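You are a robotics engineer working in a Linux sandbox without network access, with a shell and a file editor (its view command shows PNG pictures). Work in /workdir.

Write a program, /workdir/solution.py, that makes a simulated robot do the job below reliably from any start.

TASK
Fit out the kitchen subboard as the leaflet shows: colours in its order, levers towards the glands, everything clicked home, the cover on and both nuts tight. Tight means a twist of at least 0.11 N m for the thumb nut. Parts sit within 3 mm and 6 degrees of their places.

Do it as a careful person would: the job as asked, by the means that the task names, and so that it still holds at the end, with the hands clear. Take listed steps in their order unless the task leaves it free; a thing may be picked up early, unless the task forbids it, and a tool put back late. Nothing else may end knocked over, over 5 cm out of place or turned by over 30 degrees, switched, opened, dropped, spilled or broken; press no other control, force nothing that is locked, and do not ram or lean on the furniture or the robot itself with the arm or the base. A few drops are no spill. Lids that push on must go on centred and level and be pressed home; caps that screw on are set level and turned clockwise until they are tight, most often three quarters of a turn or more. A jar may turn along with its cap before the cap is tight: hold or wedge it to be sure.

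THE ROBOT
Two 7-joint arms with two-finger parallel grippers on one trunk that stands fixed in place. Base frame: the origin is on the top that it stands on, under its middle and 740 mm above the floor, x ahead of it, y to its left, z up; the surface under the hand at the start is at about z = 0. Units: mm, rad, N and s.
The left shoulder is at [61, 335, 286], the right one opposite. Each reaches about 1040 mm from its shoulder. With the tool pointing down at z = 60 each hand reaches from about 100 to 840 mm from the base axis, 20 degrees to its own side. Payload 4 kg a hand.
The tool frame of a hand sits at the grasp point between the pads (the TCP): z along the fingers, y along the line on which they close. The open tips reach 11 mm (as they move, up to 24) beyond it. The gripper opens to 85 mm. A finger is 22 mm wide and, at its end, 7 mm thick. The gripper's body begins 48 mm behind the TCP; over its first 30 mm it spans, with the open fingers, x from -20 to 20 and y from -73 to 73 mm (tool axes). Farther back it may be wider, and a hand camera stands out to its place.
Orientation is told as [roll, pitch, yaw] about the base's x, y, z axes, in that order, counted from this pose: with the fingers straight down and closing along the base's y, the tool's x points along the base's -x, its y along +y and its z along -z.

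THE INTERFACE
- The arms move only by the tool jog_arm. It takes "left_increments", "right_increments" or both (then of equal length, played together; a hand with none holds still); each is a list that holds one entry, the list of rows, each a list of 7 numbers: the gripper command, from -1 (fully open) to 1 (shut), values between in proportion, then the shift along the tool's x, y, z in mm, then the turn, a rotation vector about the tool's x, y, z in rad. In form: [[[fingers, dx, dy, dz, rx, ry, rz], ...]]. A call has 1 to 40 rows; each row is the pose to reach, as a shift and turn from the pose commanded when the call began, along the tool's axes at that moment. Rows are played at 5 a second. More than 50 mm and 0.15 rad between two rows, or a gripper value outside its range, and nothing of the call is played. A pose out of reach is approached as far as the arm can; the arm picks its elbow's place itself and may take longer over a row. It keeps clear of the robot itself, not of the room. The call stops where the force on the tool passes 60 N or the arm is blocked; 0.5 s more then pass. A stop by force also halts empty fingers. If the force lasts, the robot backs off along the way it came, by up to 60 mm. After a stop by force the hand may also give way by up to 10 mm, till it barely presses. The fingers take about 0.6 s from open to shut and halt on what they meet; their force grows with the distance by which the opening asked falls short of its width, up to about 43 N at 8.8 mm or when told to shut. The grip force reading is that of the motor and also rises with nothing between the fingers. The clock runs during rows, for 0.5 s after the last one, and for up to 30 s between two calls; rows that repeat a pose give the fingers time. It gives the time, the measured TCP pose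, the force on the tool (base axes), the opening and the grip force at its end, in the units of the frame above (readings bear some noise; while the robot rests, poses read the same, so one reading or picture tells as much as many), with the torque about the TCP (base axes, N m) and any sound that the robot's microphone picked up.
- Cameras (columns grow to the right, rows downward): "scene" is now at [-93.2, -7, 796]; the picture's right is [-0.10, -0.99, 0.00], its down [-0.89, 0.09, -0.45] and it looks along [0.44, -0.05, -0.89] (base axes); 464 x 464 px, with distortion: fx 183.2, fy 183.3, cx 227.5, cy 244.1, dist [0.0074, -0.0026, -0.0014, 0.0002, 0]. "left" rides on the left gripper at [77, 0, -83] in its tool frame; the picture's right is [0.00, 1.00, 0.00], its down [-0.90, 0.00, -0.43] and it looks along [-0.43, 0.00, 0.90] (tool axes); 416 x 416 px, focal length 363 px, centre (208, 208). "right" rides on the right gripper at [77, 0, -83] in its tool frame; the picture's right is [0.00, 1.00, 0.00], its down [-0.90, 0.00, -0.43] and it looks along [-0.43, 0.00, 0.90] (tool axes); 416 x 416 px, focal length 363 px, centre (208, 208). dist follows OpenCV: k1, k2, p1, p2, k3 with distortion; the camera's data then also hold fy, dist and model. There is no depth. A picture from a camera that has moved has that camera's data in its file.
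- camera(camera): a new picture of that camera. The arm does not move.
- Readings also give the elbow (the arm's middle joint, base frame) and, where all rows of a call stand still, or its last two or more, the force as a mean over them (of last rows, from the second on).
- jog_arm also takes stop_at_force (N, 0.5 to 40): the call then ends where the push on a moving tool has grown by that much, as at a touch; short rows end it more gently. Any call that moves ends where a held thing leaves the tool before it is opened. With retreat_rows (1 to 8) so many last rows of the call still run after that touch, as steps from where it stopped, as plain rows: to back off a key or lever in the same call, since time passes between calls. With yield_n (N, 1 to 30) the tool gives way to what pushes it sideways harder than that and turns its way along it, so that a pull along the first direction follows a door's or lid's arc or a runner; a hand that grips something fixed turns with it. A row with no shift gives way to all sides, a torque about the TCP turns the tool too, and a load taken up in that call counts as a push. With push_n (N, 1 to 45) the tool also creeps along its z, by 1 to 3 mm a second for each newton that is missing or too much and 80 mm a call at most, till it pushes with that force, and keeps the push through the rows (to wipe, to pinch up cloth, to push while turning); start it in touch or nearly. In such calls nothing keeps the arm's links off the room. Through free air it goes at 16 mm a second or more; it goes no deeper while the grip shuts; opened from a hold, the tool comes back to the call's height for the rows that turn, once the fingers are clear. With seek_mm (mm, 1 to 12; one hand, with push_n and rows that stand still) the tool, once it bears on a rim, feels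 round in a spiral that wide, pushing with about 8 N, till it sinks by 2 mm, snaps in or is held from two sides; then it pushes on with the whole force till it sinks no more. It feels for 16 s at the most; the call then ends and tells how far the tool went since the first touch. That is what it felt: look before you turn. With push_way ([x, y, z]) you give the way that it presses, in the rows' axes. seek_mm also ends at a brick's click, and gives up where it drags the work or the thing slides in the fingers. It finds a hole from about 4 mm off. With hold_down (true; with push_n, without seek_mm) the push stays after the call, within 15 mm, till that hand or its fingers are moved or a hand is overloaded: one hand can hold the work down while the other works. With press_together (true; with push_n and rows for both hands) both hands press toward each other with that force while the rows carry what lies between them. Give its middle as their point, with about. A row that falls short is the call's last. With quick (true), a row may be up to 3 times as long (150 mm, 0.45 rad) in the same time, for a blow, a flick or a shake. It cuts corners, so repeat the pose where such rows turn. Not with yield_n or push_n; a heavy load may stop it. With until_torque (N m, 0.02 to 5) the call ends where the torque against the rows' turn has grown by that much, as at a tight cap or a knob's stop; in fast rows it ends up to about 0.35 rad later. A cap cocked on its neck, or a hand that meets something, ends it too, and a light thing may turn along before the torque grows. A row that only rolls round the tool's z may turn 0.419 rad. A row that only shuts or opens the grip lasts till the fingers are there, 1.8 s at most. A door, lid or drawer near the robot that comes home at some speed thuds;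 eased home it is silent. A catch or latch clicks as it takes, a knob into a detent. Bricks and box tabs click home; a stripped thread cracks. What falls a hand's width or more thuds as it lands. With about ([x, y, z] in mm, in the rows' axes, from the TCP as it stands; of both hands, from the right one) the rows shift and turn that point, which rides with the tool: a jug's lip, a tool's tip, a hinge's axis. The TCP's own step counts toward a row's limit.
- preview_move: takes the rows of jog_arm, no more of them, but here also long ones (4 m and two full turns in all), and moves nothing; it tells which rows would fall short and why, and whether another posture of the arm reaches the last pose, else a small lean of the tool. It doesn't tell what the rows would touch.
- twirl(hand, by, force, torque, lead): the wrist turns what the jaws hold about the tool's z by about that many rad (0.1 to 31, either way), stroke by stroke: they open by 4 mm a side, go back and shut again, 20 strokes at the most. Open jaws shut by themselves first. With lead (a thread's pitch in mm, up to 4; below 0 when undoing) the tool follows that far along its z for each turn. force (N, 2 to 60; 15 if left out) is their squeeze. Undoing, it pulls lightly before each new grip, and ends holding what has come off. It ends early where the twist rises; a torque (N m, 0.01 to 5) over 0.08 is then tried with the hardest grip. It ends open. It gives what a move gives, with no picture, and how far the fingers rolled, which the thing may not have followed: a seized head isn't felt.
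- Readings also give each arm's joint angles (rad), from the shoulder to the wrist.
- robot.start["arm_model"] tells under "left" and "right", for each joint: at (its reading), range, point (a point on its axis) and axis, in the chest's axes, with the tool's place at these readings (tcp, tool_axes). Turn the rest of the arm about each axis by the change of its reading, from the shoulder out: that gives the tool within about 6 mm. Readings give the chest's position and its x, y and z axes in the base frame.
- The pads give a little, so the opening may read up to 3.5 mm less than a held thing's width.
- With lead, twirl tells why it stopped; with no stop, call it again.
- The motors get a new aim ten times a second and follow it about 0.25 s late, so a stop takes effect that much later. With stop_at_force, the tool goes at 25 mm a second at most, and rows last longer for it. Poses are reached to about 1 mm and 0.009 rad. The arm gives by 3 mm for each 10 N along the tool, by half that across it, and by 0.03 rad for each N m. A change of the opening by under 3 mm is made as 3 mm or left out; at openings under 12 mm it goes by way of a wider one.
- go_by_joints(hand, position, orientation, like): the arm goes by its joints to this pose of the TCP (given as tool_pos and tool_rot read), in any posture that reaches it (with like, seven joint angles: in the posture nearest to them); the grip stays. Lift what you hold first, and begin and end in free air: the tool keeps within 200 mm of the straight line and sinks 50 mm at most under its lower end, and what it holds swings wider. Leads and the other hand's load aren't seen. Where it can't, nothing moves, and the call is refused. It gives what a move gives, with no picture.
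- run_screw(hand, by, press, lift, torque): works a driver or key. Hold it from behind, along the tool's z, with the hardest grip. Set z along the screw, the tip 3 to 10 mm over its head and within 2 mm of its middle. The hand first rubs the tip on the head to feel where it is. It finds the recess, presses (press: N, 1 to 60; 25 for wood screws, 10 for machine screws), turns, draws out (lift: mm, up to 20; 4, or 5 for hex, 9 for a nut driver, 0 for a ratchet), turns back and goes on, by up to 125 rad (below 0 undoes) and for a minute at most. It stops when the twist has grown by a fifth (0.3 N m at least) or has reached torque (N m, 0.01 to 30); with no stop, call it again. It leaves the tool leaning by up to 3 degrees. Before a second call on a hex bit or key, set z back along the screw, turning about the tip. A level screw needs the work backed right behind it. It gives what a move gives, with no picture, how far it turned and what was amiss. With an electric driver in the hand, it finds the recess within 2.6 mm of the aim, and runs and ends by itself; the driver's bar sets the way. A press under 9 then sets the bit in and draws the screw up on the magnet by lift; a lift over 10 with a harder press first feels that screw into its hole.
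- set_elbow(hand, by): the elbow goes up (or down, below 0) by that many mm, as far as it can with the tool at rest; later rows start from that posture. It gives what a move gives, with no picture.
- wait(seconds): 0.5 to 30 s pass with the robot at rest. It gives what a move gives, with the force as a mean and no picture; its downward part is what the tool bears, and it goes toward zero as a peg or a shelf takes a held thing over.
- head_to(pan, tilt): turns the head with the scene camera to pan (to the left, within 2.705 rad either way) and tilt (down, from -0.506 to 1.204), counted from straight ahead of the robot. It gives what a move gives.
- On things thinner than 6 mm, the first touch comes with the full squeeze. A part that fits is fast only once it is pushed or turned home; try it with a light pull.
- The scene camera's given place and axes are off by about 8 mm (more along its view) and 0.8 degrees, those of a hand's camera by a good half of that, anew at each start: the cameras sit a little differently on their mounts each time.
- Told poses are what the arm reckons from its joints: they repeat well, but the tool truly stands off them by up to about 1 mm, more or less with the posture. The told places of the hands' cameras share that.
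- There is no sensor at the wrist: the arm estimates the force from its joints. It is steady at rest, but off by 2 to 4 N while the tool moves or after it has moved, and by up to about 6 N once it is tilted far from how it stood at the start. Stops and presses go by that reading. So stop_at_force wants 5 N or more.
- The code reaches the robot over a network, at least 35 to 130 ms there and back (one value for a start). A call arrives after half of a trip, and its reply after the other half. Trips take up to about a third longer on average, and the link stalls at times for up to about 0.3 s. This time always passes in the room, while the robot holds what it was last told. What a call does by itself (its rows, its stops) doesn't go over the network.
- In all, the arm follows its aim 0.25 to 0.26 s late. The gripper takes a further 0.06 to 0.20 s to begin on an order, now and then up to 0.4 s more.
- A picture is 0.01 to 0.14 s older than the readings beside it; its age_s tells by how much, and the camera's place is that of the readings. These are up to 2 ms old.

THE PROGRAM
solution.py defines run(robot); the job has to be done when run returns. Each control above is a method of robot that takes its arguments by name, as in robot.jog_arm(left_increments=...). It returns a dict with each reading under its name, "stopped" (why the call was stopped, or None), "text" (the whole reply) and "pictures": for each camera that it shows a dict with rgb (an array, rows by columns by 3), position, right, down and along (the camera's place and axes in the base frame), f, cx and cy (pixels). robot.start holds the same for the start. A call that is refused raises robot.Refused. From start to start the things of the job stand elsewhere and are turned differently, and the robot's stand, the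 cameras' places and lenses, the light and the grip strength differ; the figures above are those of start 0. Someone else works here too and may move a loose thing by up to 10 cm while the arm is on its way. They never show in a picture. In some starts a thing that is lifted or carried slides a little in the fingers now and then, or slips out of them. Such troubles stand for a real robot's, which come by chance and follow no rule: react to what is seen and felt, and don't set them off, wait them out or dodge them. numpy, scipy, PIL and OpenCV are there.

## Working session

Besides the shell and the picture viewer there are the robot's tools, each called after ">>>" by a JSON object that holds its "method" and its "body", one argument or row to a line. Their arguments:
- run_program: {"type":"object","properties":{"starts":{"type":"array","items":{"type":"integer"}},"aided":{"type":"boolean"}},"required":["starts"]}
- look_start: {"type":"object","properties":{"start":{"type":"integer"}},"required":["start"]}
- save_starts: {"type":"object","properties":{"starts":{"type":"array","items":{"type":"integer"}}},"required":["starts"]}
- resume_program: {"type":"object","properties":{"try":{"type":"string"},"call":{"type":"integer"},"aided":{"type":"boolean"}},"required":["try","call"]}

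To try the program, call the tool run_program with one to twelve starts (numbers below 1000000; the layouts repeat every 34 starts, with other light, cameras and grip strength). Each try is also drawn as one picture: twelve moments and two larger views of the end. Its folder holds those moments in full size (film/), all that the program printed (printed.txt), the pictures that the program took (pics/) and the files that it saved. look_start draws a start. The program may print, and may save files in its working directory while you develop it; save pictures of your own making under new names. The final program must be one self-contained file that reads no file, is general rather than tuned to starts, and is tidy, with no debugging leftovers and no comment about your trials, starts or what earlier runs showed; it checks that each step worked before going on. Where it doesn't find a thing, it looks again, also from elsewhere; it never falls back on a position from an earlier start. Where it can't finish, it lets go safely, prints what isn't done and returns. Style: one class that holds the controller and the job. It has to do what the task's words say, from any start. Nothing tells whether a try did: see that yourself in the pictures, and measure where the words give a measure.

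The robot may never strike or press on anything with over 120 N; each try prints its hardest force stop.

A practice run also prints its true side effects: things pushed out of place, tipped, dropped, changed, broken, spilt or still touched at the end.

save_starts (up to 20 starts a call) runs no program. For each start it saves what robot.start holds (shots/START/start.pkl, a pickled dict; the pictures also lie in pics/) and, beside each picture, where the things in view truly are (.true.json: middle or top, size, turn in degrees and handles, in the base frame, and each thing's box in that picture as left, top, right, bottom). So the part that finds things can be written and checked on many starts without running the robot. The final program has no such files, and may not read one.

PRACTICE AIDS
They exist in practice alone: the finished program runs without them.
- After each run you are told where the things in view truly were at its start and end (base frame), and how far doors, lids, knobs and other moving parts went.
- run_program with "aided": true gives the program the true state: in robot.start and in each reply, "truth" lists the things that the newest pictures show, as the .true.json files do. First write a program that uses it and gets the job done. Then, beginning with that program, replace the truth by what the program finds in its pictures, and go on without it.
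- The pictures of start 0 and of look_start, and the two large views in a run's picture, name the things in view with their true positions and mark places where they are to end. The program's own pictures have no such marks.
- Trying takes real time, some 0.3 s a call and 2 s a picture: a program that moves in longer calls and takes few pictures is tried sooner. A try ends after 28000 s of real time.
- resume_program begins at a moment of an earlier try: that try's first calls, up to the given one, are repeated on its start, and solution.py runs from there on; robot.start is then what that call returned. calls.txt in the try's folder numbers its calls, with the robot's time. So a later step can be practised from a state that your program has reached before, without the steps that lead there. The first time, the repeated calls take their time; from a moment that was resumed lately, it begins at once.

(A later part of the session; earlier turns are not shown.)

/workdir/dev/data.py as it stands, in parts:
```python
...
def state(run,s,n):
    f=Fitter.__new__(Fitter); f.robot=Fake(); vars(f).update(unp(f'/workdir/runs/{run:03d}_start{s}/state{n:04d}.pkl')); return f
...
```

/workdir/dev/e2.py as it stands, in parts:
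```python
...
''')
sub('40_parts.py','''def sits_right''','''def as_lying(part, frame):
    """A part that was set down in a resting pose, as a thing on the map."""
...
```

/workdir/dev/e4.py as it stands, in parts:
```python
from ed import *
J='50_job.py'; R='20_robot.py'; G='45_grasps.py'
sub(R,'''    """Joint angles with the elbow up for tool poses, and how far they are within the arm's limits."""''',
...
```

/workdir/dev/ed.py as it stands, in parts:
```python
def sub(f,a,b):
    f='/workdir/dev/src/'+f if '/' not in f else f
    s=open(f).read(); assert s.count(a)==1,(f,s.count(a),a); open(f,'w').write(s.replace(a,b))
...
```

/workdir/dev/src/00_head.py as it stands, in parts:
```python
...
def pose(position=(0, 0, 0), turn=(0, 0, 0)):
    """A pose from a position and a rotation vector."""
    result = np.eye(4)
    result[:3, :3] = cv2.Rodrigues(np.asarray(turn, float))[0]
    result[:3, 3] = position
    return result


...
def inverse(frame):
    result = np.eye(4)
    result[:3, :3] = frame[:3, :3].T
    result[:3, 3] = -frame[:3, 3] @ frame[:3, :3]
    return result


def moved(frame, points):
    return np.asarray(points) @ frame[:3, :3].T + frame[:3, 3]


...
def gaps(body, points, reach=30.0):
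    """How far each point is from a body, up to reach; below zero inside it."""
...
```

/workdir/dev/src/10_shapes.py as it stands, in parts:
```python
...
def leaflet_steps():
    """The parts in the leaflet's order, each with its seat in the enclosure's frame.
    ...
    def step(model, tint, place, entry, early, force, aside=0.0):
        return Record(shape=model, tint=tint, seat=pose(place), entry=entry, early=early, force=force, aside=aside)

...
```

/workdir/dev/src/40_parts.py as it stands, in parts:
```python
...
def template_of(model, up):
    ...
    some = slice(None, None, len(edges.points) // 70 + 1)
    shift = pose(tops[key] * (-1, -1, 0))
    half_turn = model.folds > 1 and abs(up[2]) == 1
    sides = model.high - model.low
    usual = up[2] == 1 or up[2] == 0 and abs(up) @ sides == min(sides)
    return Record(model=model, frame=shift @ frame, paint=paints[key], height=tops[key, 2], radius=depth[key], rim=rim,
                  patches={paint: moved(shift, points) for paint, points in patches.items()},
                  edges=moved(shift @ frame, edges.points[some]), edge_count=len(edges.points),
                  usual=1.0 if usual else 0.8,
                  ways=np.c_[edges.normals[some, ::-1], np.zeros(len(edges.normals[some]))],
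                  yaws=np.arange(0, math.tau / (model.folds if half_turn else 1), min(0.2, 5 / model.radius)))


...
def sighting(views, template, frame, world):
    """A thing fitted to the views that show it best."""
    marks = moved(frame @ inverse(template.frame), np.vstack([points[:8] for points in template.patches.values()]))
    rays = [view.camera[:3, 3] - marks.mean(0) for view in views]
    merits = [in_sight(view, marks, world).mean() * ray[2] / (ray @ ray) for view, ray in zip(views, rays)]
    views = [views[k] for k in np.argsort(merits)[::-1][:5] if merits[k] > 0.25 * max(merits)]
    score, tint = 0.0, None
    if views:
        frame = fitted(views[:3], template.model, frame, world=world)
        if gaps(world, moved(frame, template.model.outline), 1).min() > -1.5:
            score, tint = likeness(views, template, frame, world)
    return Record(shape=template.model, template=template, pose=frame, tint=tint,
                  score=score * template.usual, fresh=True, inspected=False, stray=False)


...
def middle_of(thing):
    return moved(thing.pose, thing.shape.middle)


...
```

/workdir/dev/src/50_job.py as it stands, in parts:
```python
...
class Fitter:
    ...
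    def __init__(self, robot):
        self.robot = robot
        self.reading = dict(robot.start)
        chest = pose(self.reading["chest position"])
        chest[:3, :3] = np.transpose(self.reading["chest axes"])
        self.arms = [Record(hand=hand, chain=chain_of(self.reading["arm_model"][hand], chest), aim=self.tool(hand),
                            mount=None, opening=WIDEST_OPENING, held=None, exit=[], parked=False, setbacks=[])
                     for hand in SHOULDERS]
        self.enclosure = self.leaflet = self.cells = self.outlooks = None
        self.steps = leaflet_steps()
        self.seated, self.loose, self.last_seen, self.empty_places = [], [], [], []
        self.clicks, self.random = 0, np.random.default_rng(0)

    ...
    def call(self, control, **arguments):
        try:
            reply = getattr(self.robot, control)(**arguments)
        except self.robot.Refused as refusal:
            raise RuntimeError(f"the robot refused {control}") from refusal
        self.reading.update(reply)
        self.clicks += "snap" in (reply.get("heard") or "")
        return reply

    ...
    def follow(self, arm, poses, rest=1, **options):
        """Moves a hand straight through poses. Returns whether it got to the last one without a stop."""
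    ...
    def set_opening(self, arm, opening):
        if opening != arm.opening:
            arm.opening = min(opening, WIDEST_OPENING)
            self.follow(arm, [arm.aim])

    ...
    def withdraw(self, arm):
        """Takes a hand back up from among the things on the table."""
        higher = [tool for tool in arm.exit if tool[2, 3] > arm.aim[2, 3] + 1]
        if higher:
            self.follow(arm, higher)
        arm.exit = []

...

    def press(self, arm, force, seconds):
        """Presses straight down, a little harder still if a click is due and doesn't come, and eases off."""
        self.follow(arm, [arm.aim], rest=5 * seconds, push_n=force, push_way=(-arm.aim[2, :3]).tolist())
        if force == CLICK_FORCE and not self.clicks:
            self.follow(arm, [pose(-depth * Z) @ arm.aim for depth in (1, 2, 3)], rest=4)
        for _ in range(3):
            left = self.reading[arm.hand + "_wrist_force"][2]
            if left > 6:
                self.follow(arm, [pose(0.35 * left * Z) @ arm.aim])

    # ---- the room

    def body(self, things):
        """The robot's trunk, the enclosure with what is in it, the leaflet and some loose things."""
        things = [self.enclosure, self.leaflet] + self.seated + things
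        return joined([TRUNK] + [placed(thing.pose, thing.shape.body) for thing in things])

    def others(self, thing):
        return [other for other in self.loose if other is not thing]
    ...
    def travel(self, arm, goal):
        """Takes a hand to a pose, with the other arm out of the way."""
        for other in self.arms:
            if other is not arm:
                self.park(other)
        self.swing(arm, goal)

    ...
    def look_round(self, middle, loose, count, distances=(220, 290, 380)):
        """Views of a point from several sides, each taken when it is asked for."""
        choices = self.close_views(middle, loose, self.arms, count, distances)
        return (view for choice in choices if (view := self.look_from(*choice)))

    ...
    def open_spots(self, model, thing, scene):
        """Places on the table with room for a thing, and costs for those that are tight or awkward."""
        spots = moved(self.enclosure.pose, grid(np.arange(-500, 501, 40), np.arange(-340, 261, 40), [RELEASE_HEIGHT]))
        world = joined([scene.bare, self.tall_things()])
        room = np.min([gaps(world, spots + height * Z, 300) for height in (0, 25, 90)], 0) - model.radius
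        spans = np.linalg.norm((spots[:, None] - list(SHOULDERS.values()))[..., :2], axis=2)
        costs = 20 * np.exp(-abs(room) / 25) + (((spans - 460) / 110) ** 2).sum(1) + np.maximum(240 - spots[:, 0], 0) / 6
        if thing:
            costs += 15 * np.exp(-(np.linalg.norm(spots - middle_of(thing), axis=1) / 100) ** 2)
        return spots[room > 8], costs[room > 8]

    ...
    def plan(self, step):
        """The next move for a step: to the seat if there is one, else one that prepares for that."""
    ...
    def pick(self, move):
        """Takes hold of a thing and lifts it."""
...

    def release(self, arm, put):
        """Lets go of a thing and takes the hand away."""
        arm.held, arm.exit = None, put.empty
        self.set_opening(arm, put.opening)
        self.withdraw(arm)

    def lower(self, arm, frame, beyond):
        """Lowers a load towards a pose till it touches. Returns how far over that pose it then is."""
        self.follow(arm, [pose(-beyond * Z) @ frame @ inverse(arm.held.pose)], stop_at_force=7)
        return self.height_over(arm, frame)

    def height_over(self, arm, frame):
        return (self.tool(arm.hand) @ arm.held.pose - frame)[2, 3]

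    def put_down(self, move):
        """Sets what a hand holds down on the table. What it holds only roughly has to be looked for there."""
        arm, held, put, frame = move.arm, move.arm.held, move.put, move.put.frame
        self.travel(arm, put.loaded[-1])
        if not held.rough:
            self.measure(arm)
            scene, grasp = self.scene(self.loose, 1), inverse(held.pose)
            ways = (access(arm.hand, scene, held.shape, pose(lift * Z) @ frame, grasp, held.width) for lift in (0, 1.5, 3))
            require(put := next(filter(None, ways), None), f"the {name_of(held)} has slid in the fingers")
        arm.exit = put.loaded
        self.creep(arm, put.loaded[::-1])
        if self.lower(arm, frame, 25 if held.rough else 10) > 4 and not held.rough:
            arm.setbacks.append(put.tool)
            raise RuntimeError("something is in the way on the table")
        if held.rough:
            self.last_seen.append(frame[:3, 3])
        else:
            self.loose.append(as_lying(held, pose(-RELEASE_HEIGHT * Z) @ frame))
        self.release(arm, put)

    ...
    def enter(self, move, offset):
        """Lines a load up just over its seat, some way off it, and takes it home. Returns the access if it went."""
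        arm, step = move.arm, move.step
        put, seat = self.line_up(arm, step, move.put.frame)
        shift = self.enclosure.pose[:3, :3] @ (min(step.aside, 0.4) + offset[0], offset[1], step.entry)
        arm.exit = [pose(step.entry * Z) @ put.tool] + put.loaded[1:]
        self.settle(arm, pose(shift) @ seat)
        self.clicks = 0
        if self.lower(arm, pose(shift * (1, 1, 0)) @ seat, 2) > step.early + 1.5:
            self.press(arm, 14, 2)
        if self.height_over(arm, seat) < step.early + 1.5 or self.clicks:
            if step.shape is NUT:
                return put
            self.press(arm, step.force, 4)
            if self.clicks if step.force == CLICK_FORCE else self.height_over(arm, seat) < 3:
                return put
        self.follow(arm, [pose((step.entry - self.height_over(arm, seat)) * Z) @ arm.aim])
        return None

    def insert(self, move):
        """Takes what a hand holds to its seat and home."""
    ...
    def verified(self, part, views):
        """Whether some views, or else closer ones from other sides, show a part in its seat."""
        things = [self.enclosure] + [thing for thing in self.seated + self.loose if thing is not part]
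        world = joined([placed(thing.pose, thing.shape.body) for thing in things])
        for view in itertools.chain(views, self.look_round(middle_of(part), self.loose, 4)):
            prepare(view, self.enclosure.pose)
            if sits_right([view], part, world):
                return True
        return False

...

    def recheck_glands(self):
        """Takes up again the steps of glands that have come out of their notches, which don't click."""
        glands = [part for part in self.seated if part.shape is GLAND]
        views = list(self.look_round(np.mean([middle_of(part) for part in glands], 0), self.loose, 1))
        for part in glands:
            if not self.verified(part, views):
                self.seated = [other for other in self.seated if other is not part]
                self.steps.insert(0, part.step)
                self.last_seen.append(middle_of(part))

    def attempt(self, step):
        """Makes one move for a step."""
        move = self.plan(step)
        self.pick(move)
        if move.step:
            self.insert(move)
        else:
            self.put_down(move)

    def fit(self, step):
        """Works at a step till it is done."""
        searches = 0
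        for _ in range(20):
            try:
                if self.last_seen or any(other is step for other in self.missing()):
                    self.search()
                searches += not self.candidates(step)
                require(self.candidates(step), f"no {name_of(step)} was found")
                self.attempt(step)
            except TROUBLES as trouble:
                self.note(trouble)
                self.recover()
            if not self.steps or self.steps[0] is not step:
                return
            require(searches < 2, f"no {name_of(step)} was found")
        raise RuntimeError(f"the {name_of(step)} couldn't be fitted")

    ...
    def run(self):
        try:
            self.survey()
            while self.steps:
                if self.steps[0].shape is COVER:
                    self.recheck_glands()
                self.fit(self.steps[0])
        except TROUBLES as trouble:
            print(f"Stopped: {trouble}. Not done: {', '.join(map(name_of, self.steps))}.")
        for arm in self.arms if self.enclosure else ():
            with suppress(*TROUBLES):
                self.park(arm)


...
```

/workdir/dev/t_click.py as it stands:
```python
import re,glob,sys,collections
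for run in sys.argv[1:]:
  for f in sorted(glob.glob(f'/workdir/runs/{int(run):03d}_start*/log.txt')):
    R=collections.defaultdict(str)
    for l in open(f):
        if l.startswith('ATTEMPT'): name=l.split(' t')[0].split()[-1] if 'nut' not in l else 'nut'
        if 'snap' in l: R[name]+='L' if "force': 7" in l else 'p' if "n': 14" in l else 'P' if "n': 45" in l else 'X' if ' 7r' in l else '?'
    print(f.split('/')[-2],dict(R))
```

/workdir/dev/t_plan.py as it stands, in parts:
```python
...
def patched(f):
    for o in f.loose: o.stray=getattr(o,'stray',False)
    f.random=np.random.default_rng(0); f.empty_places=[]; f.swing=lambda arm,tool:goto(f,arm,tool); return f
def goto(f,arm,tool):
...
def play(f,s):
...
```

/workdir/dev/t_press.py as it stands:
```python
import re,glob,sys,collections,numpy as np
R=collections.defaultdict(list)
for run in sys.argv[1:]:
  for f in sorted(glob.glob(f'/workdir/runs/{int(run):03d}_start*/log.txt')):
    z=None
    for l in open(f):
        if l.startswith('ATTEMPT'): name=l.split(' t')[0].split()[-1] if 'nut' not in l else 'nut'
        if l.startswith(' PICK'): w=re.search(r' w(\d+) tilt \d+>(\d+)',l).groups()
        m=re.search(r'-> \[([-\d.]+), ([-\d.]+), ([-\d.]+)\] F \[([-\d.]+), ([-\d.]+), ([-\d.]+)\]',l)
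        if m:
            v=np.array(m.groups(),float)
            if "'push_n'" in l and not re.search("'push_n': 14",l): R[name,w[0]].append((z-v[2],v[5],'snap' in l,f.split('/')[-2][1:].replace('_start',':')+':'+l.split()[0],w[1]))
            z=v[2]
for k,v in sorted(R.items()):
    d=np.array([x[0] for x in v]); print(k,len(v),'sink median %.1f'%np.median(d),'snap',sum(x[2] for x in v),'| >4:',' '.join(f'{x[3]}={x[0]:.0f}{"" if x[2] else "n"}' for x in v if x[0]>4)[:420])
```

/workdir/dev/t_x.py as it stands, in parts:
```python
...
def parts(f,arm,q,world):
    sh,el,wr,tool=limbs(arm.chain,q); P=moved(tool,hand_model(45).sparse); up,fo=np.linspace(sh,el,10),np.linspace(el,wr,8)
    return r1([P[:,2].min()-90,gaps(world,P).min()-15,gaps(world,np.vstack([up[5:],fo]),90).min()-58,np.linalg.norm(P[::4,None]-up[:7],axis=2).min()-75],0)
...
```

```bash
cd /workdir; cat dev/data.py dev/ed.py dev/sum.sh; cat dev/src/35_edges.py
```

```text
import pickle,glob,json,os,sys,time
for _f in sorted(glob.glob('/workdir/dev/src/*.py')): exec(compile(open(_f).read(),_f,'exec'),globals())
np.set_printoptions(precision=2,suppress=True,linewidth=170)
STARTS=(1,2,5,6,8,9,10,12,13,15,17,18)
def load(s,run='013'):
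    D=f'/workdir/runs/{run}_start{s}'; sc=pickle.load(open(D+'/scene.pkl','rb')); V=[];T={}
    for f in sorted(glob.glob(D+'/v*.pkl')):
        d=pickle.load(open(f,'rb')); (h,p),=d['pictures'].items()
        for t in d.get('truth',[]): T[(t['name'],tuple(t['centre']))]=t
        V.append(Record(hand=h,pic=p,reading=d,kind=f[-7:-4],file=f))
    return sc,V,list(T.values())
def save(im,f='/tmp/a.png'): cv2.imwrite(f,np.ascontiguousarray(im[...,::-1]))
def tiles(ims,cols):
    ims=list(ims)
    while len(ims)%cols: ims.append(ims[0]*0)
    return np.vstack([np.hstack(ims[k:k+cols]) for k in range(0,len(ims),cols)])
def tool_of(r,h):
    tool=pose(r[h+'_tool_pos']);tool[:3,:3]=Rotation.from_euler('xyz',r[h+'_tool_rot']).as_matrix();return tool@TOOL_DOWN
def mk(v,mount=None,bias=np.zeros(3)):
    w=view_of(v.pic); w.tool=pose(bias)@tool_of(v.reading,v.hand); w.hand=v.hand; w.file=v.file
    w.mount=inverse(w.tool)@w.camera if mount is None else mount
    w.camera=w.tool@w.mount; w.colours=np.float32(w.rgb)@OPPONENTS.T
    bodies=[TRUNK]
    for h in SHOULDERS:
        t=tool_of(v.reading,h); hm=hand_model(round(min(85,v.reading[h+'_gripper_width'])))
        el=np.array(v.reading[h+'_elbow']); wr=t[:3,3]-HAND_LENGTH*t[:3,2]
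        bodies+=[beam(SHOULDERS[h],el,55),beam(el,wr,50),placed(t,hm.fingers if h==v.hand else hm.body)]
    w.robot=depth_map(w,joined(bodies),3)
    return w
def drawn(view,items,S=2,world=None):
    im=cv2.resize((255*(view.rgb/255.)**.8).astype('uint8'),None,fx=S,fy=S,interpolation=cv2.INTER_CUBIC)
    for m,f,*c in items:
        for p in (shown_edges(view,m,f,world).pixels+.5)*S-.5: cv2.circle(im,(int(p[0]*16),int(p[1]*16)),12,c[0] if c else (255,0,255),-1,cv2.LINE_AA,4)
    return im
NAMES={'cable gland':(GLAND,None),'board cover':(COVER,None),'red main switch':(MODULE,RED),'black safety module':(MODULE,DARK),'green breaker':(BREAKER,GREEN),'blue breaker':(BREAKER,BLUE),'orange breaker':(BREAKER,ORANGE),'yellow breaker':(BREAKER,YELLOW),'end bracket':(BRACKET,None),'blue neutral bar':(BAR,BLUE),'green earth bar':(BAR,GREEN),'thumb nut':(NUT,None)}
def scene(s):
    f='/tmp/scene%d.pk'%s
    if os.path.exists(f): return pickle.load(open(f,'rb'))
    sc,V,T=load(s); cal=pickle.load(open('/workdir/dev/cal.pk','rb'))[s]
    W=[mk(v,cal[v.hand][0]) for v in V]
    for w,v in zip(W,V): w.kind=v.kind
    r=(cal['left'][1],sc['leaf'],W,T); pickle.dump(r,open(f,'wb')); return r
BYNAME={m.name:m for m in KINDS}
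def crop(w,items,c,half=40,S=400):
    p=np.clip(projected(w,np.array(c,float)).astype(int),half,415-half); k=S/(2*half)
    im=cv2.resize((255*(w.rgb/255.)**.7).astype('uint8')[p[1]-half:p[1]+half,p[0]-half:p[0]+half],(S,S),interpolation=cv2.INTER_CUBIC)
    for m,f in items:
        for q in (shown_edges(w,m,f).pixels+.5-(p-half))*k-.5: cv2.circle(im,(int(q[0]*16),int(q[1]*16)),14,(255,0,255),-1,cv2.LINE_AA,4)
    return im
def bestviews(W,c,n,world=None):
    c=np.array(c,float); return sorted([w for w in W if in_sight(w,c[None],world)[0] and within(w,projected(w,c),25)],key=lambda w:math.dist(w.camera[:3,3],c))[:n]
STATICS = [ENCLOSURE, LEAFLET, *KINDS, *TEMPLATES]
class Un(pickle.Unpickler):
    def persistent_load(self, k): return STATICS[k]
def unp(f): return Un(open(f,'rb')).load()
def vload(run,s,n):
    """view from a Dbg run; .d = the saved dict"""
    d=unp(f'/workdir/runs/{run:03d}_start{s}/v{n:04d}.pkl'); (h,p),=d['pictures'].items()
    w=mk(Record(hand=h,pic=p,reading=d,file=n),d['mount']); w.d=d; return w
def vlist(run,s): return [int(f[-8:-4]) for f in sorted(glob.glob(f'/workdir/runs/{run:03d}_start{s}/v*.pkl'))]
class Fake:
    class Refused(Exception): pass
def state(run,s,n):
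    f=Fitter.__new__(Fitter); f.robot=Fake(); vars(f).update(unp(f'/workdir/runs/{run:03d}_start{s}/state{n:04d}.pkl')); return f
def of_view(w):
    f=Fitter.__new__(Fitter); f.enclosure,f.leaflet,f.loose,f.seated,f.last_seen=w.d['enc'],w.d['leaf'],w.d['loose'],w.d['seated'],[]; return f
def r1(v, n=1): return np.round(np.array(v, float), n).tolist()
def told(t):
    m = middle_of(t); return f"{name_of(t)}@{r1(m)} yaw{math.degrees(math.atan2(t.pose[1,0],t.pose[0,0])):.0f} up{r1(t.pose[2,:3],0)} s{getattr(t,'score',0):.2f}"
def sub(f,a,b):
    f='/workdir/dev/src/'+f if '/' not in f else f
    s=open(f).read(); assert s.count(a)==1,(f,s.count(a),a); open(f,'w').write(s.replace(a,b))
def body(f,start,end,new):
    f='/workdir/dev/src/'+f
    s=open(f).read(); assert s.count(start)==1,(s.count(start),start); i=s.index(start); j=s.index(end,i+1) if end else len(s); open(f,'w').write(s[:i]+new+s[j:])
#!/bin/bash
# sum.sh run [starts]
r=$(printf %03d $1); shift
for d in $(if [ $# -gt 0 ]; then for s in "$@"; do echo /workdir/runs/${r}_start$s; done; else ls -d /workdir/runs/${r}_start*; fi); do echo "== $d" | sed 's/.*runs.//'
awk '/^ATTEMPT/{c=$3; st=$5} /^ PICK/{p=$0} /^TROUBLE/{sub(/ PICK /,"",p); print c, "s" st, substr($0,9), "|", substr(p,1,120); p=""} /^Traceback/{t=1} t{print} /REFUSED/&&!/go_by/{print c, $0} /^FOUND|^VERIFY|NOT DROPPED/{print "  ", substr($0,1,220)} /^SURVEY/{ if ($0 !~ /missing \[\]/ || $4>30) print }' $d/log.txt | sed -e 's/\.0\b//g' -e 's/, /,/g' -e 's/-0\([],]\)/0\1/g' -e 's/missing \[\]//' -e 's/\(\[[-0-9]*\)\.[0-9]\(,[-0-9]*\)\.[0-9]/\1\2/g'; done
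OPPONENTS = np.float32([[1, 1, 1], [3, -3, 0], [1.2, 1.2, -2.4]]) / 3
EDGE_BINS = 8
NO_ROBOT = np.full((1, 1), np.inf)
# How readily a fitted pose may shift along and turn about three axes.
ON_TABLE = np.array([10, 10, 0.1, 0.0005, 0.0005, 0.2])
TUMBLED = np.array([10, 10, 10, 0.2, 0.2, 0.2])
SEATED = np.array([1, 1, 1, 0.02, 0.02, 0.02])
HELD_FAST = np.array([0.03, 1, 0.15, 0.001, 0.001, 0.001])
SLIDING = np.array([1, 1, 0.15, 0.001, 0.001, 0.03])
NEARLY_KNOWN = np.array([0.3, 0.3, 0.05, 0.0003, 0.0003, 0.001])


def depth_map(view, body, margin):
    """The distance to a body at each pixel, in steps of four pixels."""
    columns, rows = (np.arange(1.5, side, 4) for side in view.size)
    rays = rays_through(view, grid(rows, columns)[:, ::-1])
    depth = np.float32(cast(body, view.camera[:3, 3], rays, margin)[0]).reshape(len(rows), -1)
    return cv2.resize(depth, tuple(view.size.tolist()), interpolation=cv2.INTER_NEAREST)


def gradients(view):
    """How clear an edge runs through each pixel, from 0 to 1, and twice the angle of its normal."""
    image = cv2.GaussianBlur(view.colours, (0, 0), 0.7)
    dx, dy = (cv2.Sobel(image, cv2.CV_32F, k, 1 - k, scale=1 / 8) for k in (1, 0))
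    xx, xy, yy = (dx * dx).sum(2), (dx * dy).sum(2), (dy * dy).sum(2)
    strength = np.sqrt(np.hypot(xx - yy, 2 * xy)) / (image[..., 0] + 30)
    return np.clip((strength - 0.012) / 0.05, 0, 1), np.arctan2(2 * xy, xx - yy)


def edge_responses(view, spread):
    """For each edge direction, how well an edge of it shows within some pixels; from 0 to 1."""
    strength, double = gradients(view)
    disc = cv2.getStructuringElement(cv2.MORPH_ELLIPSE, (2 * spread + 1,) * 2)
    return np.dstack([cv2.dilate(strength * np.maximum(np.cos(double - math.tau * k / EDGE_BINS), 0) ** 2, disc)
                      for k in range(EDGE_BINS)])


def edge_bin(normals):
    return np.round(np.arctan2(normals[..., 1], normals[..., 0]) * EDGE_BINS / math.pi).astype(int) % EDGE_BINS


def in_sight(view, points, world=None):
    """Which points lie in a picture with neither the robot nor a given body before them."""
    pixels, rays = projected(view, points), points - view.camera[:3, 3]
    ranges = np.linalg.norm(rays, axis=1)
    seen = within(view, pixels, 4) & (ranges < looked_up(view.robot, pixels))
    if world is not None:
        rays = rays[seen] / ranges[seen, None]
        seen[seen] = cast(world, view.camera[:3, 3], rays, 1.0)[0] > ranges[seen] - 4
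    return seen


def shown_edges(view, model, frame, world=None):
    """The points of a model that make edges in a view, with their pixels and the edges' normals."""
    camera = inverse(frame) @ view.camera
    points, ways = model.edges
    rays = points - camera[:3, 3]
    ranges = np.linalg.norm(rays, axis=1)
    seen = cast(model.body, camera[:3, 3], rays / ranges[:, None], -0.02)[0] > ranges - 0.3
    seen[seen] = in_sight(view, moved(frame, points[seen]), world)
    points, ways, pixels = points[seen], ways[seen], projected(view, points[seen], camera)
    along = projected(view, points + ways, camera) - pixels
    lengths = np.linalg.norm(along, axis=1)
    normals = along[:, ::-1] * (-1, 1) / (lengths[:, None] + 1e-9)
    rays = [rays_through(view, pixels + 0.2 * side * normals, camera) for side in SIDES]
    (near, paint, facing), (far, other_paint, other_facing) = (cast(model.body, camera[:3, 3], ray) for ray in rays)
    step = abs(((rays[0] * near[:, None] - rays[1] * far[:, None]) * facing).sum(1))
    shown = (paint != other_paint) | ((facing * other_facing).sum(1) < 0.8) | (step > 1.5) | model.photographed
    shown &= lengths * ranges[seen] > 0.35 * view.focal[0]
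    outward = (far > 1e5).astype(int) - (near > 1e5)
    return Record(points=points[shown], ways=ways[shown], pixels=pixels[shown], normals=normals[shown],
                  outward=outward[shown])


def matched_edges(view, model, frame, radius, world=None):
    """A model's edges in a view, each with the place and weight of the nearest edge of the picture."""
    edges = shown_edges(view, model, frame, world)
    if not len(edges.points):
        edges.offsets = edges.lines = edges.weights = np.zeros(0)
        return edges
    steps = np.arange(-radius - 1, radius + 1.01, 0.25)
    across = edges.pixels[:, None] + steps[:, None] * edges.normals[:, None]
    along = edges.normals[:, None, ::-1] * (-1, 1)
    before, middle, after = (cv2.remap(view.colours, np.float32(across + k * along), None, cv2.INTER_CUBIC)
                             for k in (-1.5, 0, 1.5))
    profile = (before + middle + after) / 3
    slope = np.linalg.norm(profile[:, 4:] - profile[:, :-4], axis=2)
    aslant = np.linalg.norm(after - before, axis=2)[:, 2:-2] / 3
    contrast = (slope - aslant) / (profile[:, 2:-2, 0] + 30)
    steps = steps[2:-2]
    peaks = (slope[:, 1:-1] >= slope[:, :-2]) & (slope[:, 1:-1] > slope[:, 2:])
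    merit = peaks * np.sqrt(np.clip(contrast[:, 1:-1], 0, 0.4)) * np.exp(-(steps[1:-1] / radius) ** 2)
    best, rows = merit.argmax(1) + 1, np.arange(len(merit))
    left, top, right = (slope[rows, best + k] for k in (-1, 0, 1))
    edges.offsets = steps[best] + np.clip((left - right) / np.minimum(left - 2 * top + right, -1e-6), -1, 1) / 8
    edges.lines = (edges.pixels * edges.normals).sum(1) + edges.offsets
    edges.weights = (merit.max(1) > 0) * np.clip((contrast[rows, best] - 0.02) / 0.08, 0, 1)
    return edges


def edge_errors(view, edges, frame, centre):
    """The errors of matched edges in pixels, and their slopes as the model and as the camera move."""
    points = moved(frame, edges.points)
    local = moved(inverse(view.camera), points)
    errors = (projected(view, points) * edges.normals).sum(1) - edges.lines
    flat = edges.normals * view.focal / local[:, 2:]
    slope = np.c_[flat, -(flat * local[:, :2]).sum(1) / local[:, 2]]
    outer = slope @ view.camera[:3, :3].T
    return errors, np.c_[outer, np.cross(points - centre, outer)], -np.c_[slope, np.cross(local, slope)]


def robust_step(errors, slopes, weights, scale, spread, so_far):
    """The change that best cancels errors, heedless of outliers and within an expected spread."""
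    step, prior = np.zeros(len(spread)), 1 / np.square(spread)
    for _ in range(4):
        trust = weights / (1 + ((errors + slopes @ step) / scale) ** 2)
        step = -np.linalg.solve(slopes.T @ (slopes * trust[:, None]) + np.diag(prior),
                                slopes.T @ (trust * errors) + prior * so_far)
    return step


def nudged(frame, centre, step):
    """A pose shifted, and turned about a point."""
    return pose(centre + step[:3], step[3:]) @ pose(-centre) @ frame


def fitted(views, model, frame, reaches=(3.5, 2, 1.2, 0.6), spread=ON_TABLE, world=None, axes=np.eye(3)):
    """The pose that lays a model's edges on those of the pictures, sought within shrinking reaches.

    spread: how readily it may shift along and turn about the given axes.
    """
    basis, so_far = np.kron(np.eye(2), axes), np.zeros(6)
    for reach in reaches:
        centre, parts = moved(frame, model.middle), []
        for view in views:
            radius = round(max(1.5, reach * view.focal[0] / math.dist(view.camera[:3, 3], centre)) * 2) / 2
            edges = matched_edges(view, model, frame, radius, world)
            parts.append((*edge_errors(view, edges, frame, centre)[:2], edges.weights,
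                          np.full(len(edges.points), 0.3 * radius)))
        errors, slopes, weights, scales = map(np.concatenate, zip(*parts))
        step = robust_step(errors, slopes @ basis, weights, scales, spread, so_far)
        frame, so_far = nudged(frame, centre, basis @ step), so_far + step
    return frame


def support(edges):
    """The share of matched edges that the picture shows in their places."""
    return (edges.weights * np.exp(-(edges.offsets / 0.9) ** 2)).sum() / max(len(edges.points), 1)


def best_nearby(views, model, frame, shifts, turns, axes=np.eye(3), world=None):
    """Of a pose's neighbours in the plane of the first two axes, the one whose edges show best."""
    plane = pose(moved(frame, model.middle))
    plane[:3, :3] = axes
    places = grid(shifts, shifts, turns)
    scores = np.zeros(len(places))
    for view in views:
        edges = shown_edges(view, model, frame, world)
        some = slice(None, None, len(edges.points) // 200 + 1)
        pixels = laid_out(view, moved(inverse(plane) @ frame, edges.points[some]), places, plane)
        scores += looked_up(edge_responses(view, 1), pixels, edge_bin(edges.normals[some])).sum(1)
    return plane @ on_table(places[scores.argmax()]) @ inverse(plane) @ frame


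def photographed(view, model, frame, world):
    """A model whose edges are those that a close view really shows on it, printed ones included.

    Marks on its steep faces are left out: they are mostly shadows, which change as it is carried.
    """
    camera, (strength, double) = inverse(frame) @ view.camera, gradients(view)
    pixels = np.argwhere(strength > 0.3)[:, ::-1]
    ranges, _, facing = cast(model.body, camera[:3, 3], rays_through(view, pixels, camera), 0.5)
    on_edge = cdist(pixels, shown_edges(view, model, frame).pixels).min(1, initial=np.inf) < 5
    lasting = (ranges < 1e5) & (on_edge | (facing @ frame[2, :3] > 0.5))
    some = np.random.default_rng(0).permutation(np.nonzero(lasting)[0])[:1500]
    pixels, ranges = pixels[some], ranges[some, None]
    angles = looked_up(double, pixels) / 2
    points, beside = (camera[:3, 3] + ranges * rays_through(view, spots, camera)
                      for spots in (pixels, pixels + np.c_[-np.sin(angles), np.cos(angles)]))
    ways = (beside - points) / np.linalg.norm(beside - points, axis=1)[:, None]
    looks = Record(**vars(model) | {"edges": (points, ways), "photographed": True})
    edges = matched_edges(view, looks, frame, 1.5, world)
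    sharp = edges.weights > 0.3
    ranges = np.linalg.norm(edges.points - camera[:3, 3], axis=1)[:, None]
    points = camera[:3, 3] + ranges * rays_through(view, edges.pixels + edges.offsets[:, None] * edges.normals, camera)
    looks.edges = points[sharp], edges.ways[sharp]
    return looks


def found_in_fingers(view, looks, frame, world):
    """The pose of a photographed thing, which may have turned between the fingers since, or slid; most likely down."""
    def evidence(guess):
        edges = matched_edges(view, looks, guess, 2, world)
        aside = math.dist(moved(guess @ inverse(frame), view.tool[:3, 3])[:2], view.tool[:2, 3])
        return (edges.weights * np.exp(-edges.offsets ** 2)) @ (0.1 + edges.normals[:, 1] ** 2) * 0.95 ** aside

    axes = view.tool[:3, [2, 0, 1]]
    guesses = [pose(-drop * axes[:, :2] @ axes[2, :2]) @ frame for drop in (0, 2, 4, 6, 8)]
    for reach, turn in ((4, 0.08), (9, 0.18)):
        shifts, turns = np.linspace(-reach, reach, 25), np.linspace(-turn, turn, 15)
        guesses.append(best_nearby([view], looks, frame, shifts, turns, axes, world))
    slid = max((fitted([view], looks, guess, (1.2, 0.8, 0.5), SLIDING, world, axes) for guess in guesses), key=evidence)
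    return slid if evidence(slid) > 1.25 * evidence(frame) + 5 else frame


def calibrated(views, mount, enclosure):
    """A hand camera's mount and the enclosure's pose from several views; None if too few show it."""
    matches = []
    for view in views:
        frame = best_nearby([view], ENCLOSURE, enclosure, np.arange(-26, 27, 2), np.radians(np.arange(-5, 6)))
        frame = fitted([view], ENCLOSURE, frame, (4, 3, 2, 1), np.array([10, 10, 10, 0.02, 0.02, 0.05]))
        edges = matched_edges(view, ENCLOSURE, frame, 1.5)
        if support(edges) > 0.4 and len(edges.points) > 150:
            matches.append((view, edges))
    if len(matches) < 4:
        return None
    spread = np.r_[30, 30, 10, 0.003, 0.003, 0.1, [6] * 3, [0.012] * 3,
                   ([0.3] * 3 + [0.001] * 3) * len(matches)]
    so_far, weights = np.zeros(len(spread)), np.concatenate([edges.weights for _, edges in matches]) / 4
    for scale in (20, 5, 1, 0.5, 0.5):
        errors, slopes = [], []
        for k, (view, edges) in enumerate(matches):
            own = slice(12 + 6 * k, 18 + 6 * k)
            view.camera = view.tool @ mount @ pose(*so_far[own].reshape(2, 3))
            error, by_model, by_camera = edge_errors(view, edges, enclosure, enclosure[:3, 3])
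            slope = np.c_[by_model, by_camera, np.zeros((len(error), len(spread) - 12))]
            slope[:, own] = by_camera
            errors.append(error)
            slopes.append(slope)
        step = robust_step(np.concatenate(errors), np.vstack(slopes), weights, scale, spread, so_far)
        enclosure = nudged(enclosure, enclosure[:3, 3], step[:6])
        mount, so_far = mount @ pose(step[6:9], step[9:12]), so_far + step
    return mount, enclosure
```

```bash
cd /workdir; export OMP_NUM_THREADS=1; sed -n 1398,1417p runs/020_start38/log.txt | sed -e 's/\.0\b//g' -e 's/, /,/g' | cut -c1-190; echo; sed -n 1076,1093p runs/020_start39/log.txt | sed -e 's/\.0\b//g' -e 's/, /,/g'| cut -c1-190; python3 dev/t_press.py 18 19 20; python3 dev/t_click.py 18 19 20 | cut -c1-150
```

```text
    measure shift [0,0,-0] turn [-0,0,-0] support 0.26
    enclosure [0.43,-0.25,-0.04] [0,0.01,0.04]
   899 t2254 l jog 5r [-0.8,-0,90] {'stop_at_force': 10} -> [277.2,-173.3,59.7] F [-2,2,1] w 51.8
   900 picture left
    truth-est (tool) [-0.6,0.1,-0.1] tilt 0 est 0.2
    measure shift [0,0,0] turn [0,0,0] support 0.19
    enclosure [0.33,-0.17,-0.01] [0,0,0.07]
    settle [2.8,0.2,0.4] [-0.1,-0.1,0]
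   901 t2256 l jog 2r [-2.7,0.3,0.4] {'stop_at_force': 10} -> [276.6,-170.5,59.8] F [0,1,2] w 51.8
   902 t2257 l jog 2r [0,-0.2,10.5] {'stop_at_force': 7} -> [277,-170.8,52.7] F [-0,3,6] w 51.8
    over [0.27,0.01,1.43] [-0.1,-0.1,0]
    over [0.68,0.01,1.43] [-0.1,-0.1,0]
   903 t2262 l jog 21r [0,0,0] {'push_n': 45} -> [277,-174.1,38.5] F [-8,11,43] w 51.8 heard=snap
   904 t2263 l jog 2r [0.1,0,-15]  -> [277,-174.1,38.5] F [-4,2,18] w 51.8
   905 t2264 l jog 2r [0,0,-6.4]  -> [276.9,-174,38.6] F [-2,-2,6] w 51.8
   906 t2266 l jog 2r [0,0,0]  -> [276.7,-173.9,38.3] F [-2,2,-0] w 59.5
   907 t2267 l jog 5r [-3.4,0.1,-87.4]  -> [276.6,-166.6,122.1] F [-1,2,1] w 59.5 heard=pop
   908 t2268 l jog 2r [0,0,0]  -> [276.6,-166.7,121.9] F [-1,2,1] w 85.1
   909 picture left
   910 t2271 l go_  {'dq': 0.01} -> [270.3,-141.9,138.8] F [-2,-0,-0] w 85.1

   692 t1648 l jog 6r [-0.3,-0.7,91.2] {'stop_at_force': 10} -> [327,-223.9,58.5] F [0,-1,1] w 52.1
   693 picture left
    truth-est (tool) [-0,0,-1.1] tilt 0 est 0.2
    measure shift [0,0,-0] turn [0,-0,0] support 0.42
    enclosure [0.35,0.24,-0] [0,0,0.07]
    settle [2,0.1,-0.3] [0.2,0.2,0.3]
   694 t1650 l jog 2r [-2.1,0,-0.3] {'stop_at_force': 10} -> [326.9,-221.2,59.3] F [-0,-1,0] w 52.1
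   695 t1651 l jog 2r [0.6,-0.1,10.4] {'stop_at_force': 7} -> [327.3,-221.5,51.7] F [-1,-1,1] w 52.1 stopped=stopped in row 2 (left hand): the force on the tool changed by as much as was ask
    over [-0.23,0.13,0.83] [-0.2,-0,0]
    over [0.16,0.14,0.83] [-0.2,-0,0]
   696 t1656 l jog 21r [0,0,0] {'push_n': 45} -> [327.3,-226.2,35.7] F [-10,13,44] w 52.1 heard=snap
   697 t1657 l jog 2r [0,0,-15.6]  -> [327.3,-226.1,35.7] F [-5,3,21] w 52.1
   698 t1658 l jog 2r [0,0,-7.3]  -> [327.3,-226,35.8] F [-3,-2,8] w 52.1
   699 t1659 l jog 2r [0,0,-2.8]  -> [327.3,-226,35.8] F [-2,-4,5] w 52.1
   700 t1661 l jog 2r [0,0,0]  -> [326.9,-226,35.8] F [-2,-0,-1] w 59.5
   701 t1662 l jog 6r [-4.2,0.7,-90.2]  -> [327.7,-217.5,121.7] F [-0,-0,-1] w 59.5 heard=pop
   702 t1664 l jog 2r [0,0,0]  -> [327.7,-217.7,121.1] F [-1,-1,-1] w 85.2
   703 picture left
('bar', '14') 40 sink median 3.2 snap 37 | >4: 18:12:142=4 18:2:90=4 18:6:147=4 18:7:105=5 18:7:152=4 19:10:170=5 19:14:123=4 20:38:240=6 20:50:166=4 20:53:271=4
('bracket', '52') 15 sink median 11.6 snap 10 | >4: 18:12:531=12 18:17:579=11n 18:2:570=14 19:10:706=12 19:11:563=14 19:13:776=8 19:14:661=11n 19:18:707=18 19:40:722=10n 19:42:719=11 20:38:903=14 20:39:696=16 20:53:1086=15
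('breaker', '45') 165 sink median 1.4 snap 133 | >4: 19:13:351=10n 19:13:359=10n 19:13:368=11n 19:13:377=11n 19:13:385=6n 19:13:393=6n 19:13:547=12n 19:13:577=10n 19:13:586=16n 19:14:541=5 19:15:473=11n 19:15:479=9n 19:15:487=9n 19:15:495=9n 19:15:503=8n 19:18:564=9n 19:18:572=8n 19:18:580=8n 19:18:588=7n 19:18:594=7n 19:18:601=6n 19:40:578=5n 19:40:595=4n 20:37:540=6 20:38:691=12 20:38:750=12n
('cover', '10') 13 sink median 0.3 snap 0 | >4: 
('gland', '11') 81 sink median 0.0 snap 0 | >4: 
('module', '36') 12 sink median 1.4 snap 12 | >4: 
('module', '45') 23 sink median 1.6 snap 23 | >4: 19:13:264=4 20:37:408=5 20:38:502=4
018_start12 {'bar': 'PP', 'module': 'PP', 'breaker': 'PPPPPPPP', 'bracket': 'P'}
018_start17 {'bar': 'PP', 'module': 'PP', 'breaker': 'PPPPPPP?P', 'bracket': 'L'}
018_start2 {'bar': 'PP', 'module': 'PP', 'breaker': 'PPPPPPPP', 'bracket': 'P'}
018_start6 {'bar': 'PP', 'module': 'P'}
018_start7 {'bar': 'PP', 'module': 'PP', 'breaker': 'PPPPPPPP', 'bracket': 'L'}
018_start8 {}
019_start10 {'bar': 'PP', 'module': 'PP', 'breaker': 'PPPPPPPP', 'bracket': 'P'}
019_start11 {'bar': 'PP', 'module': 'PP', 'breaker': 'PPPPPPPP', 'bracket': 'P'}
019_start13 {'bar': 'PP', 'module': 'PP', 'breaker': 'P?PPPPPPP', 'bracket': 'P'}
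019_start14 {'bar': 'PP', 'module': 'PP', 'breaker': 'PPPPPPPP', 'bracket': 'L'}
019_start15 {'bar': 'PP', 'module': 'PP', 'breaker': 'PPLPPPPP', 'bracket': 'L'}
019_start18 {'bar': 'PL', 'module': 'PP', 'breaker': 'PPPPPPPP', 'bracket': 'P'}
019_start40 {'bar': 'PP', 'module': 'PP', 'breaker': 'PPPPPPPP', 'bracket': 'L'}
019_start42 {'bar': 'PP', 'module': 'PP', 'breaker': 'PPPPPPPP', 'bracket': 'P'}
020_start34 {}
020_start35 {}
020_start37 {'bar': 'PP', 'module': 'PP', 'breaker': 'PPPPPPPP'}
020_start38 {'bar': 'PP', 'module': 'PP', 'breaker': 'PPPPPLPP', 'bracket': 'P'}
020_start39 {'bar': 'PP', 'module': 'PP', 'breaker': 'PPPPPPPP', 'bracket': 'P'}
020_start43 {'bar': 'PP'}
020_start50 {'bar': 'PP', 'module': 'PP', 'breaker': 'PPPPPPPP'}
020_start53 {'bar': 'PP', 'module': 'PP', 'breaker': 'LPPPPPPP', 'bracket': 'P'}
```

```bash
cd /workdir; grep -h -o "heard=.*" runs/01[6-9]_start*/log.txt runs/020_start*/log.txt | sort | uniq -c; for f in $(grep -l pop runs/01[6-9]_start*/log.txt runs/020_start*/log.txt); do case $f in *020_start3[89]*) continue;; esac; echo $f; grep -B3 -A2 "pop" $f | sed -e 's/\.0\b//g' -e 's/, /,/g' -e 's/stopped=stopped in row [0-9]* ([a-z ]*): the force on the tool changed by as much as was asked[^=]* heard/STOP heard/' | cut -c1-170; done
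```

```text
      5 heard=pop
    284 heard=snap
     35 heard=thud
runs/016_start2/log.txt
    settle [2.9,-0.5,0.4] [-0.1,-0.2,-0]
   412 t1014 r jog 2r [2.6,0.4,0.4] {'stop_at_force': 10} -> [327.5,-150.5,87.9] F [-1,-2,-2] w 45
    settle [0.4,0.7,0.1] [0.1,0.2,-0]
   413 t1015 r jog 2r [0.6,-0.7,0.1] {'stop_at_force': 10} -> [326.9,-149.3,87.8] F [-1,-2,-2] w 45 heard=pop
    settle [-0.8,0.1,-0] [0.1,0.2,-0]
   414 t1016 r jog 2r [-0.6,-0.1,-0] {'stop_at_force': 10} -> [327,-149.7,87.3] F [-1,-1,-2] w 45 heard=snap
runs/018_start17/log.txt
    over [0.1,0.14,1.21] [0.1,-0.2,-0.3]
    over [0.51,0.15,1.21] [0.1,-0.2,-0.3]
   524 t1207 l jog 21r [0,0,0] {'push_n': 45} -> [312.3,132.4,80.2] F [-6,6,43] w 45.2 heard=snap
   525 t1208 l jog 2r [0,-0,-15]  -> [312.3,132.5,80.1] F [0,0,4] w 45.2 heard=pop
   526 t1209 l jog 2r [0,0,0]  -> [312.6,132.5,78.8] F [1,0,1] w 51.9 heard=snap
   527 t1210 l jog 4r [0.2,-0.2,-47.5]  -> [312.4,132.8,126.4] F [1,0,1] w 51.9
runs/019_start13/log.txt
    measure shift [0,-0,0] turn [0,0,0] support 0.24
    enclosure [0.34,-0.44,0] [-0,-0,-0.02]
    settle [2.6,-0.8,0.3] [0.1,-0.2,-0]
   327 t761 l jog 2r [2.3,0.9,0.3] {'stop_at_force': 10} -> [327.5,305,87] F [-1,-1,-1] w 44.9 heard=pop
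    settle [-0.6,0.3,-0.7] [-0.2,0.1,-0]
   328 t762 l jog 2r [-0.4,-0.5,-0.7] {'stop_at_force': 10} -> [327.3,304.9,88] F [-1,-2,-2] w 44.9 heard=snap
```

```bash
cd /workdir/dev; export OMP_NUM_THREADS=1; cat > /tmp/e1.py <<'EOF'
from ed import *
J='50_job.py'
sub(J,'''        self.clicks += "snap" in (reply.get("heard") or "")
''','''        sounds = reply.get("heard") or ""
        self.catches += sounds.count("snap") - sounds.count("pop")
''')
sub(J,'''self.empty_places = [], [], [], []
        self.clicks, self.random = 0, np.random.default_rng(0)''','''self.empty_places, self.spots_tried = [], [], [], [], []
        self.catches, self.random = 0, np.random.default_rng(0)''')
body(J,'    def press(self','    # ---- the room','''    def new_clicks(self):
        """How many more catches were heard to shut than the seated parts have."""
        return self.catches - sum(part.step.force == CLICK_FORCE for part in self.seated)

    def press(self, arm, most):
        """Presses straight down, harder and harder till it clicks or a force is reached, and eases off."""
        for force in [*range(18, most, 9), most]:
            self.follow(arm, [arm.aim], rest=8, push_n=force, push_way=(-arm.aim[2, :3]).tolist())
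            if self.new_clicks() > 0:
                break
            if force == CLICK_FORCE:
                self.follow(arm, [pose(-depth * Z) @ arm.aim for depth in (1, 2, 3)], rest=4)
        for _ in range(4):
            left = self.reading[arm.hand + "_wrist_force"][2]
            if left > 6:
                self.follow(arm, [pose(0.27 * left * Z) @ arm.aim])

''')
sub(J,'''np.arange(-340, 261, 40), [RELEASE_HEIGHT]))
''','''np.arange(-340, 261, 40), [0]))
        spots[:, 2] = RELEASE_HEIGHT
''')
sub(J,'''        if thing:
            costs += 15 * np.exp(-(np.linalg.norm(spots - middle_of(thing), axis=1) / 100) ** 2)
''','''        for place in self.spots_tried + ([middle_of(thing)] if thing else []):
            costs += 15 * np.exp(-(np.linalg.norm(spots - place, axis=1) / 100) ** 2)
''')
body(J,'    def release(self','    def lower(','''    def release(self, arm, put):
        """Lets go of a thing and takes the hand away, at first straight back from where it really is."""
        arm.held, arm.exit = None, put.empty
        self.set_opening(arm, put.opening)
        arm.exit = [arm.aim @ inverse(put.tool) @ put.empty[1], put.empty[-1]]
        self.withdraw(arm)

''')
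sub(J,'''        self.travel(arm, put.loaded[-1])
        if not held.rough:
''','''        self.spots_tried.append(frame[:3, 3])
        self.travel(arm, put.loaded[-1])
        if not held.rough:
''')
sub(J,'''        self.clicks = 0
        if self.lower(arm, pose(shift * (1, 1, 0)) @ seat, 2) > step.early + 1.5:
            self.press(arm, 14, 2)
        if self.height_over(arm, seat) < step.early + 1.5 or self.clicks:
            if step.shape is NUT:
                return put
            self.press(arm, step.force, 4)
            if self.clicks if step.force == CLICK_FORCE else self.height_over(arm, seat) < 3:
''','''        if self.lower(arm, pose(shift * (1, 1, 0)) @ seat, 2) > step.early + 1.5:
            self.press(arm, 14)
        if self.height_over(arm, seat) < step.early + 1.5 or self.new_clicks() > 0:
            if step.shape is NUT:
                return put
            self.press(arm, step.force)
            if self.new_clicks() > 0 if step.force == CLICK_FORCE else self.height_over(arm, seat) < 3:
''')
sub(J,'''        things = [self.enclosure] + [thing for thing in self.seated + self.loose if thing is not part]
''','''        things = [self.enclosure] + [thing for thing in self.seated if thing is not part]
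''')
body(J,'    def recheck_glands','    def attempt(','''    def recheck(self, parts):
        """Looks at seated parts again, and takes up anew the steps of those that have come out."""
        views = list(self.look_round(np.mean([middle_of(part) for part in parts], 0), self.loose, 1))
        for part in parts[::-1]:
            if not self.verified(part, views):
                self.seated = [other for other in self.seated if other is not part]
                self.steps.insert(0, part.step)
                self.last_seen.append(middle_of(part))

''')
sub(J,'''        move = self.plan(step)
        self.pick(move)
''','''        move = self.plan(step)
        self.pick(move)
        self.catches -= self.new_clicks()
''')
sub(J,'''        searches = 0
''','''        searches, self.spots_tried = 0, []
''')
sub(J,'''                if self.steps[0].shape is COVER:
                    self.recheck_glands()
''','''                if self.new_clicks() < 0 and self.steps[0].shape is not NUT:
                    self.recheck(self.seated[-3:])
                if self.steps[0].shape is COVER:
                    self.recheck([part for part in self.seated if part.shape is GLAND])
''')
P='40_parts.py'
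sub(P,'''        if gaps(world, moved(frame, template.model.outline), 1).min() > -1.5:
''','''        surface, core = (gaps(world, moved(frame, points), 1).min()
                         for points in (template.model.outline, template.model.body.centres))
        if surface > -1.5 and core > -0.5:
''')
sub(P,"usual=1.0 if usual else 0.8,","usual=1.0 if usual else 0.95 if up[2] and TINT not in model.body.paints else 0.8,")
EOF
python3 /tmp/e1.py
cat > /tmp/t1.py <<'EOF'
from t_plan import *
for r,s in ((20,34),(20,35)):
    F=sorted(glob.glob(f'/workdir/runs/{r:03d}_start{s}/state*.pkl'))
    f=patched(state(r,s,int(F[0][-8:-4]))); f.spots_tried=[]; f.steps=leaflet_steps()[:3]; play(f,s)
EOF
sed -i 's/f.empty_places=\[\];/f.empty_places=[]; f.spots_tried=[];/' t_plan.py; cp /tmp/t1.py t_a.py; time python3 t_a.py
```

```text
start 34 14s 6moves  18[2l w14 0>0]
start 35 42s 12moves  17[2l w56 3>3][3l w21 15>15][4l w56 3>3][5l w21 15>15][6l w56 3>3]LOOP 18[2l w56 45>45][3l w14 0>0]Traceback (most recent call last):
  File "/tmp/e1.py", line 1, in <module>
    from ed import *
ModuleNotFoundError: No module named 'ed'

real	0m57.533s
user	0m55.723s
sys	0m1.533s
```

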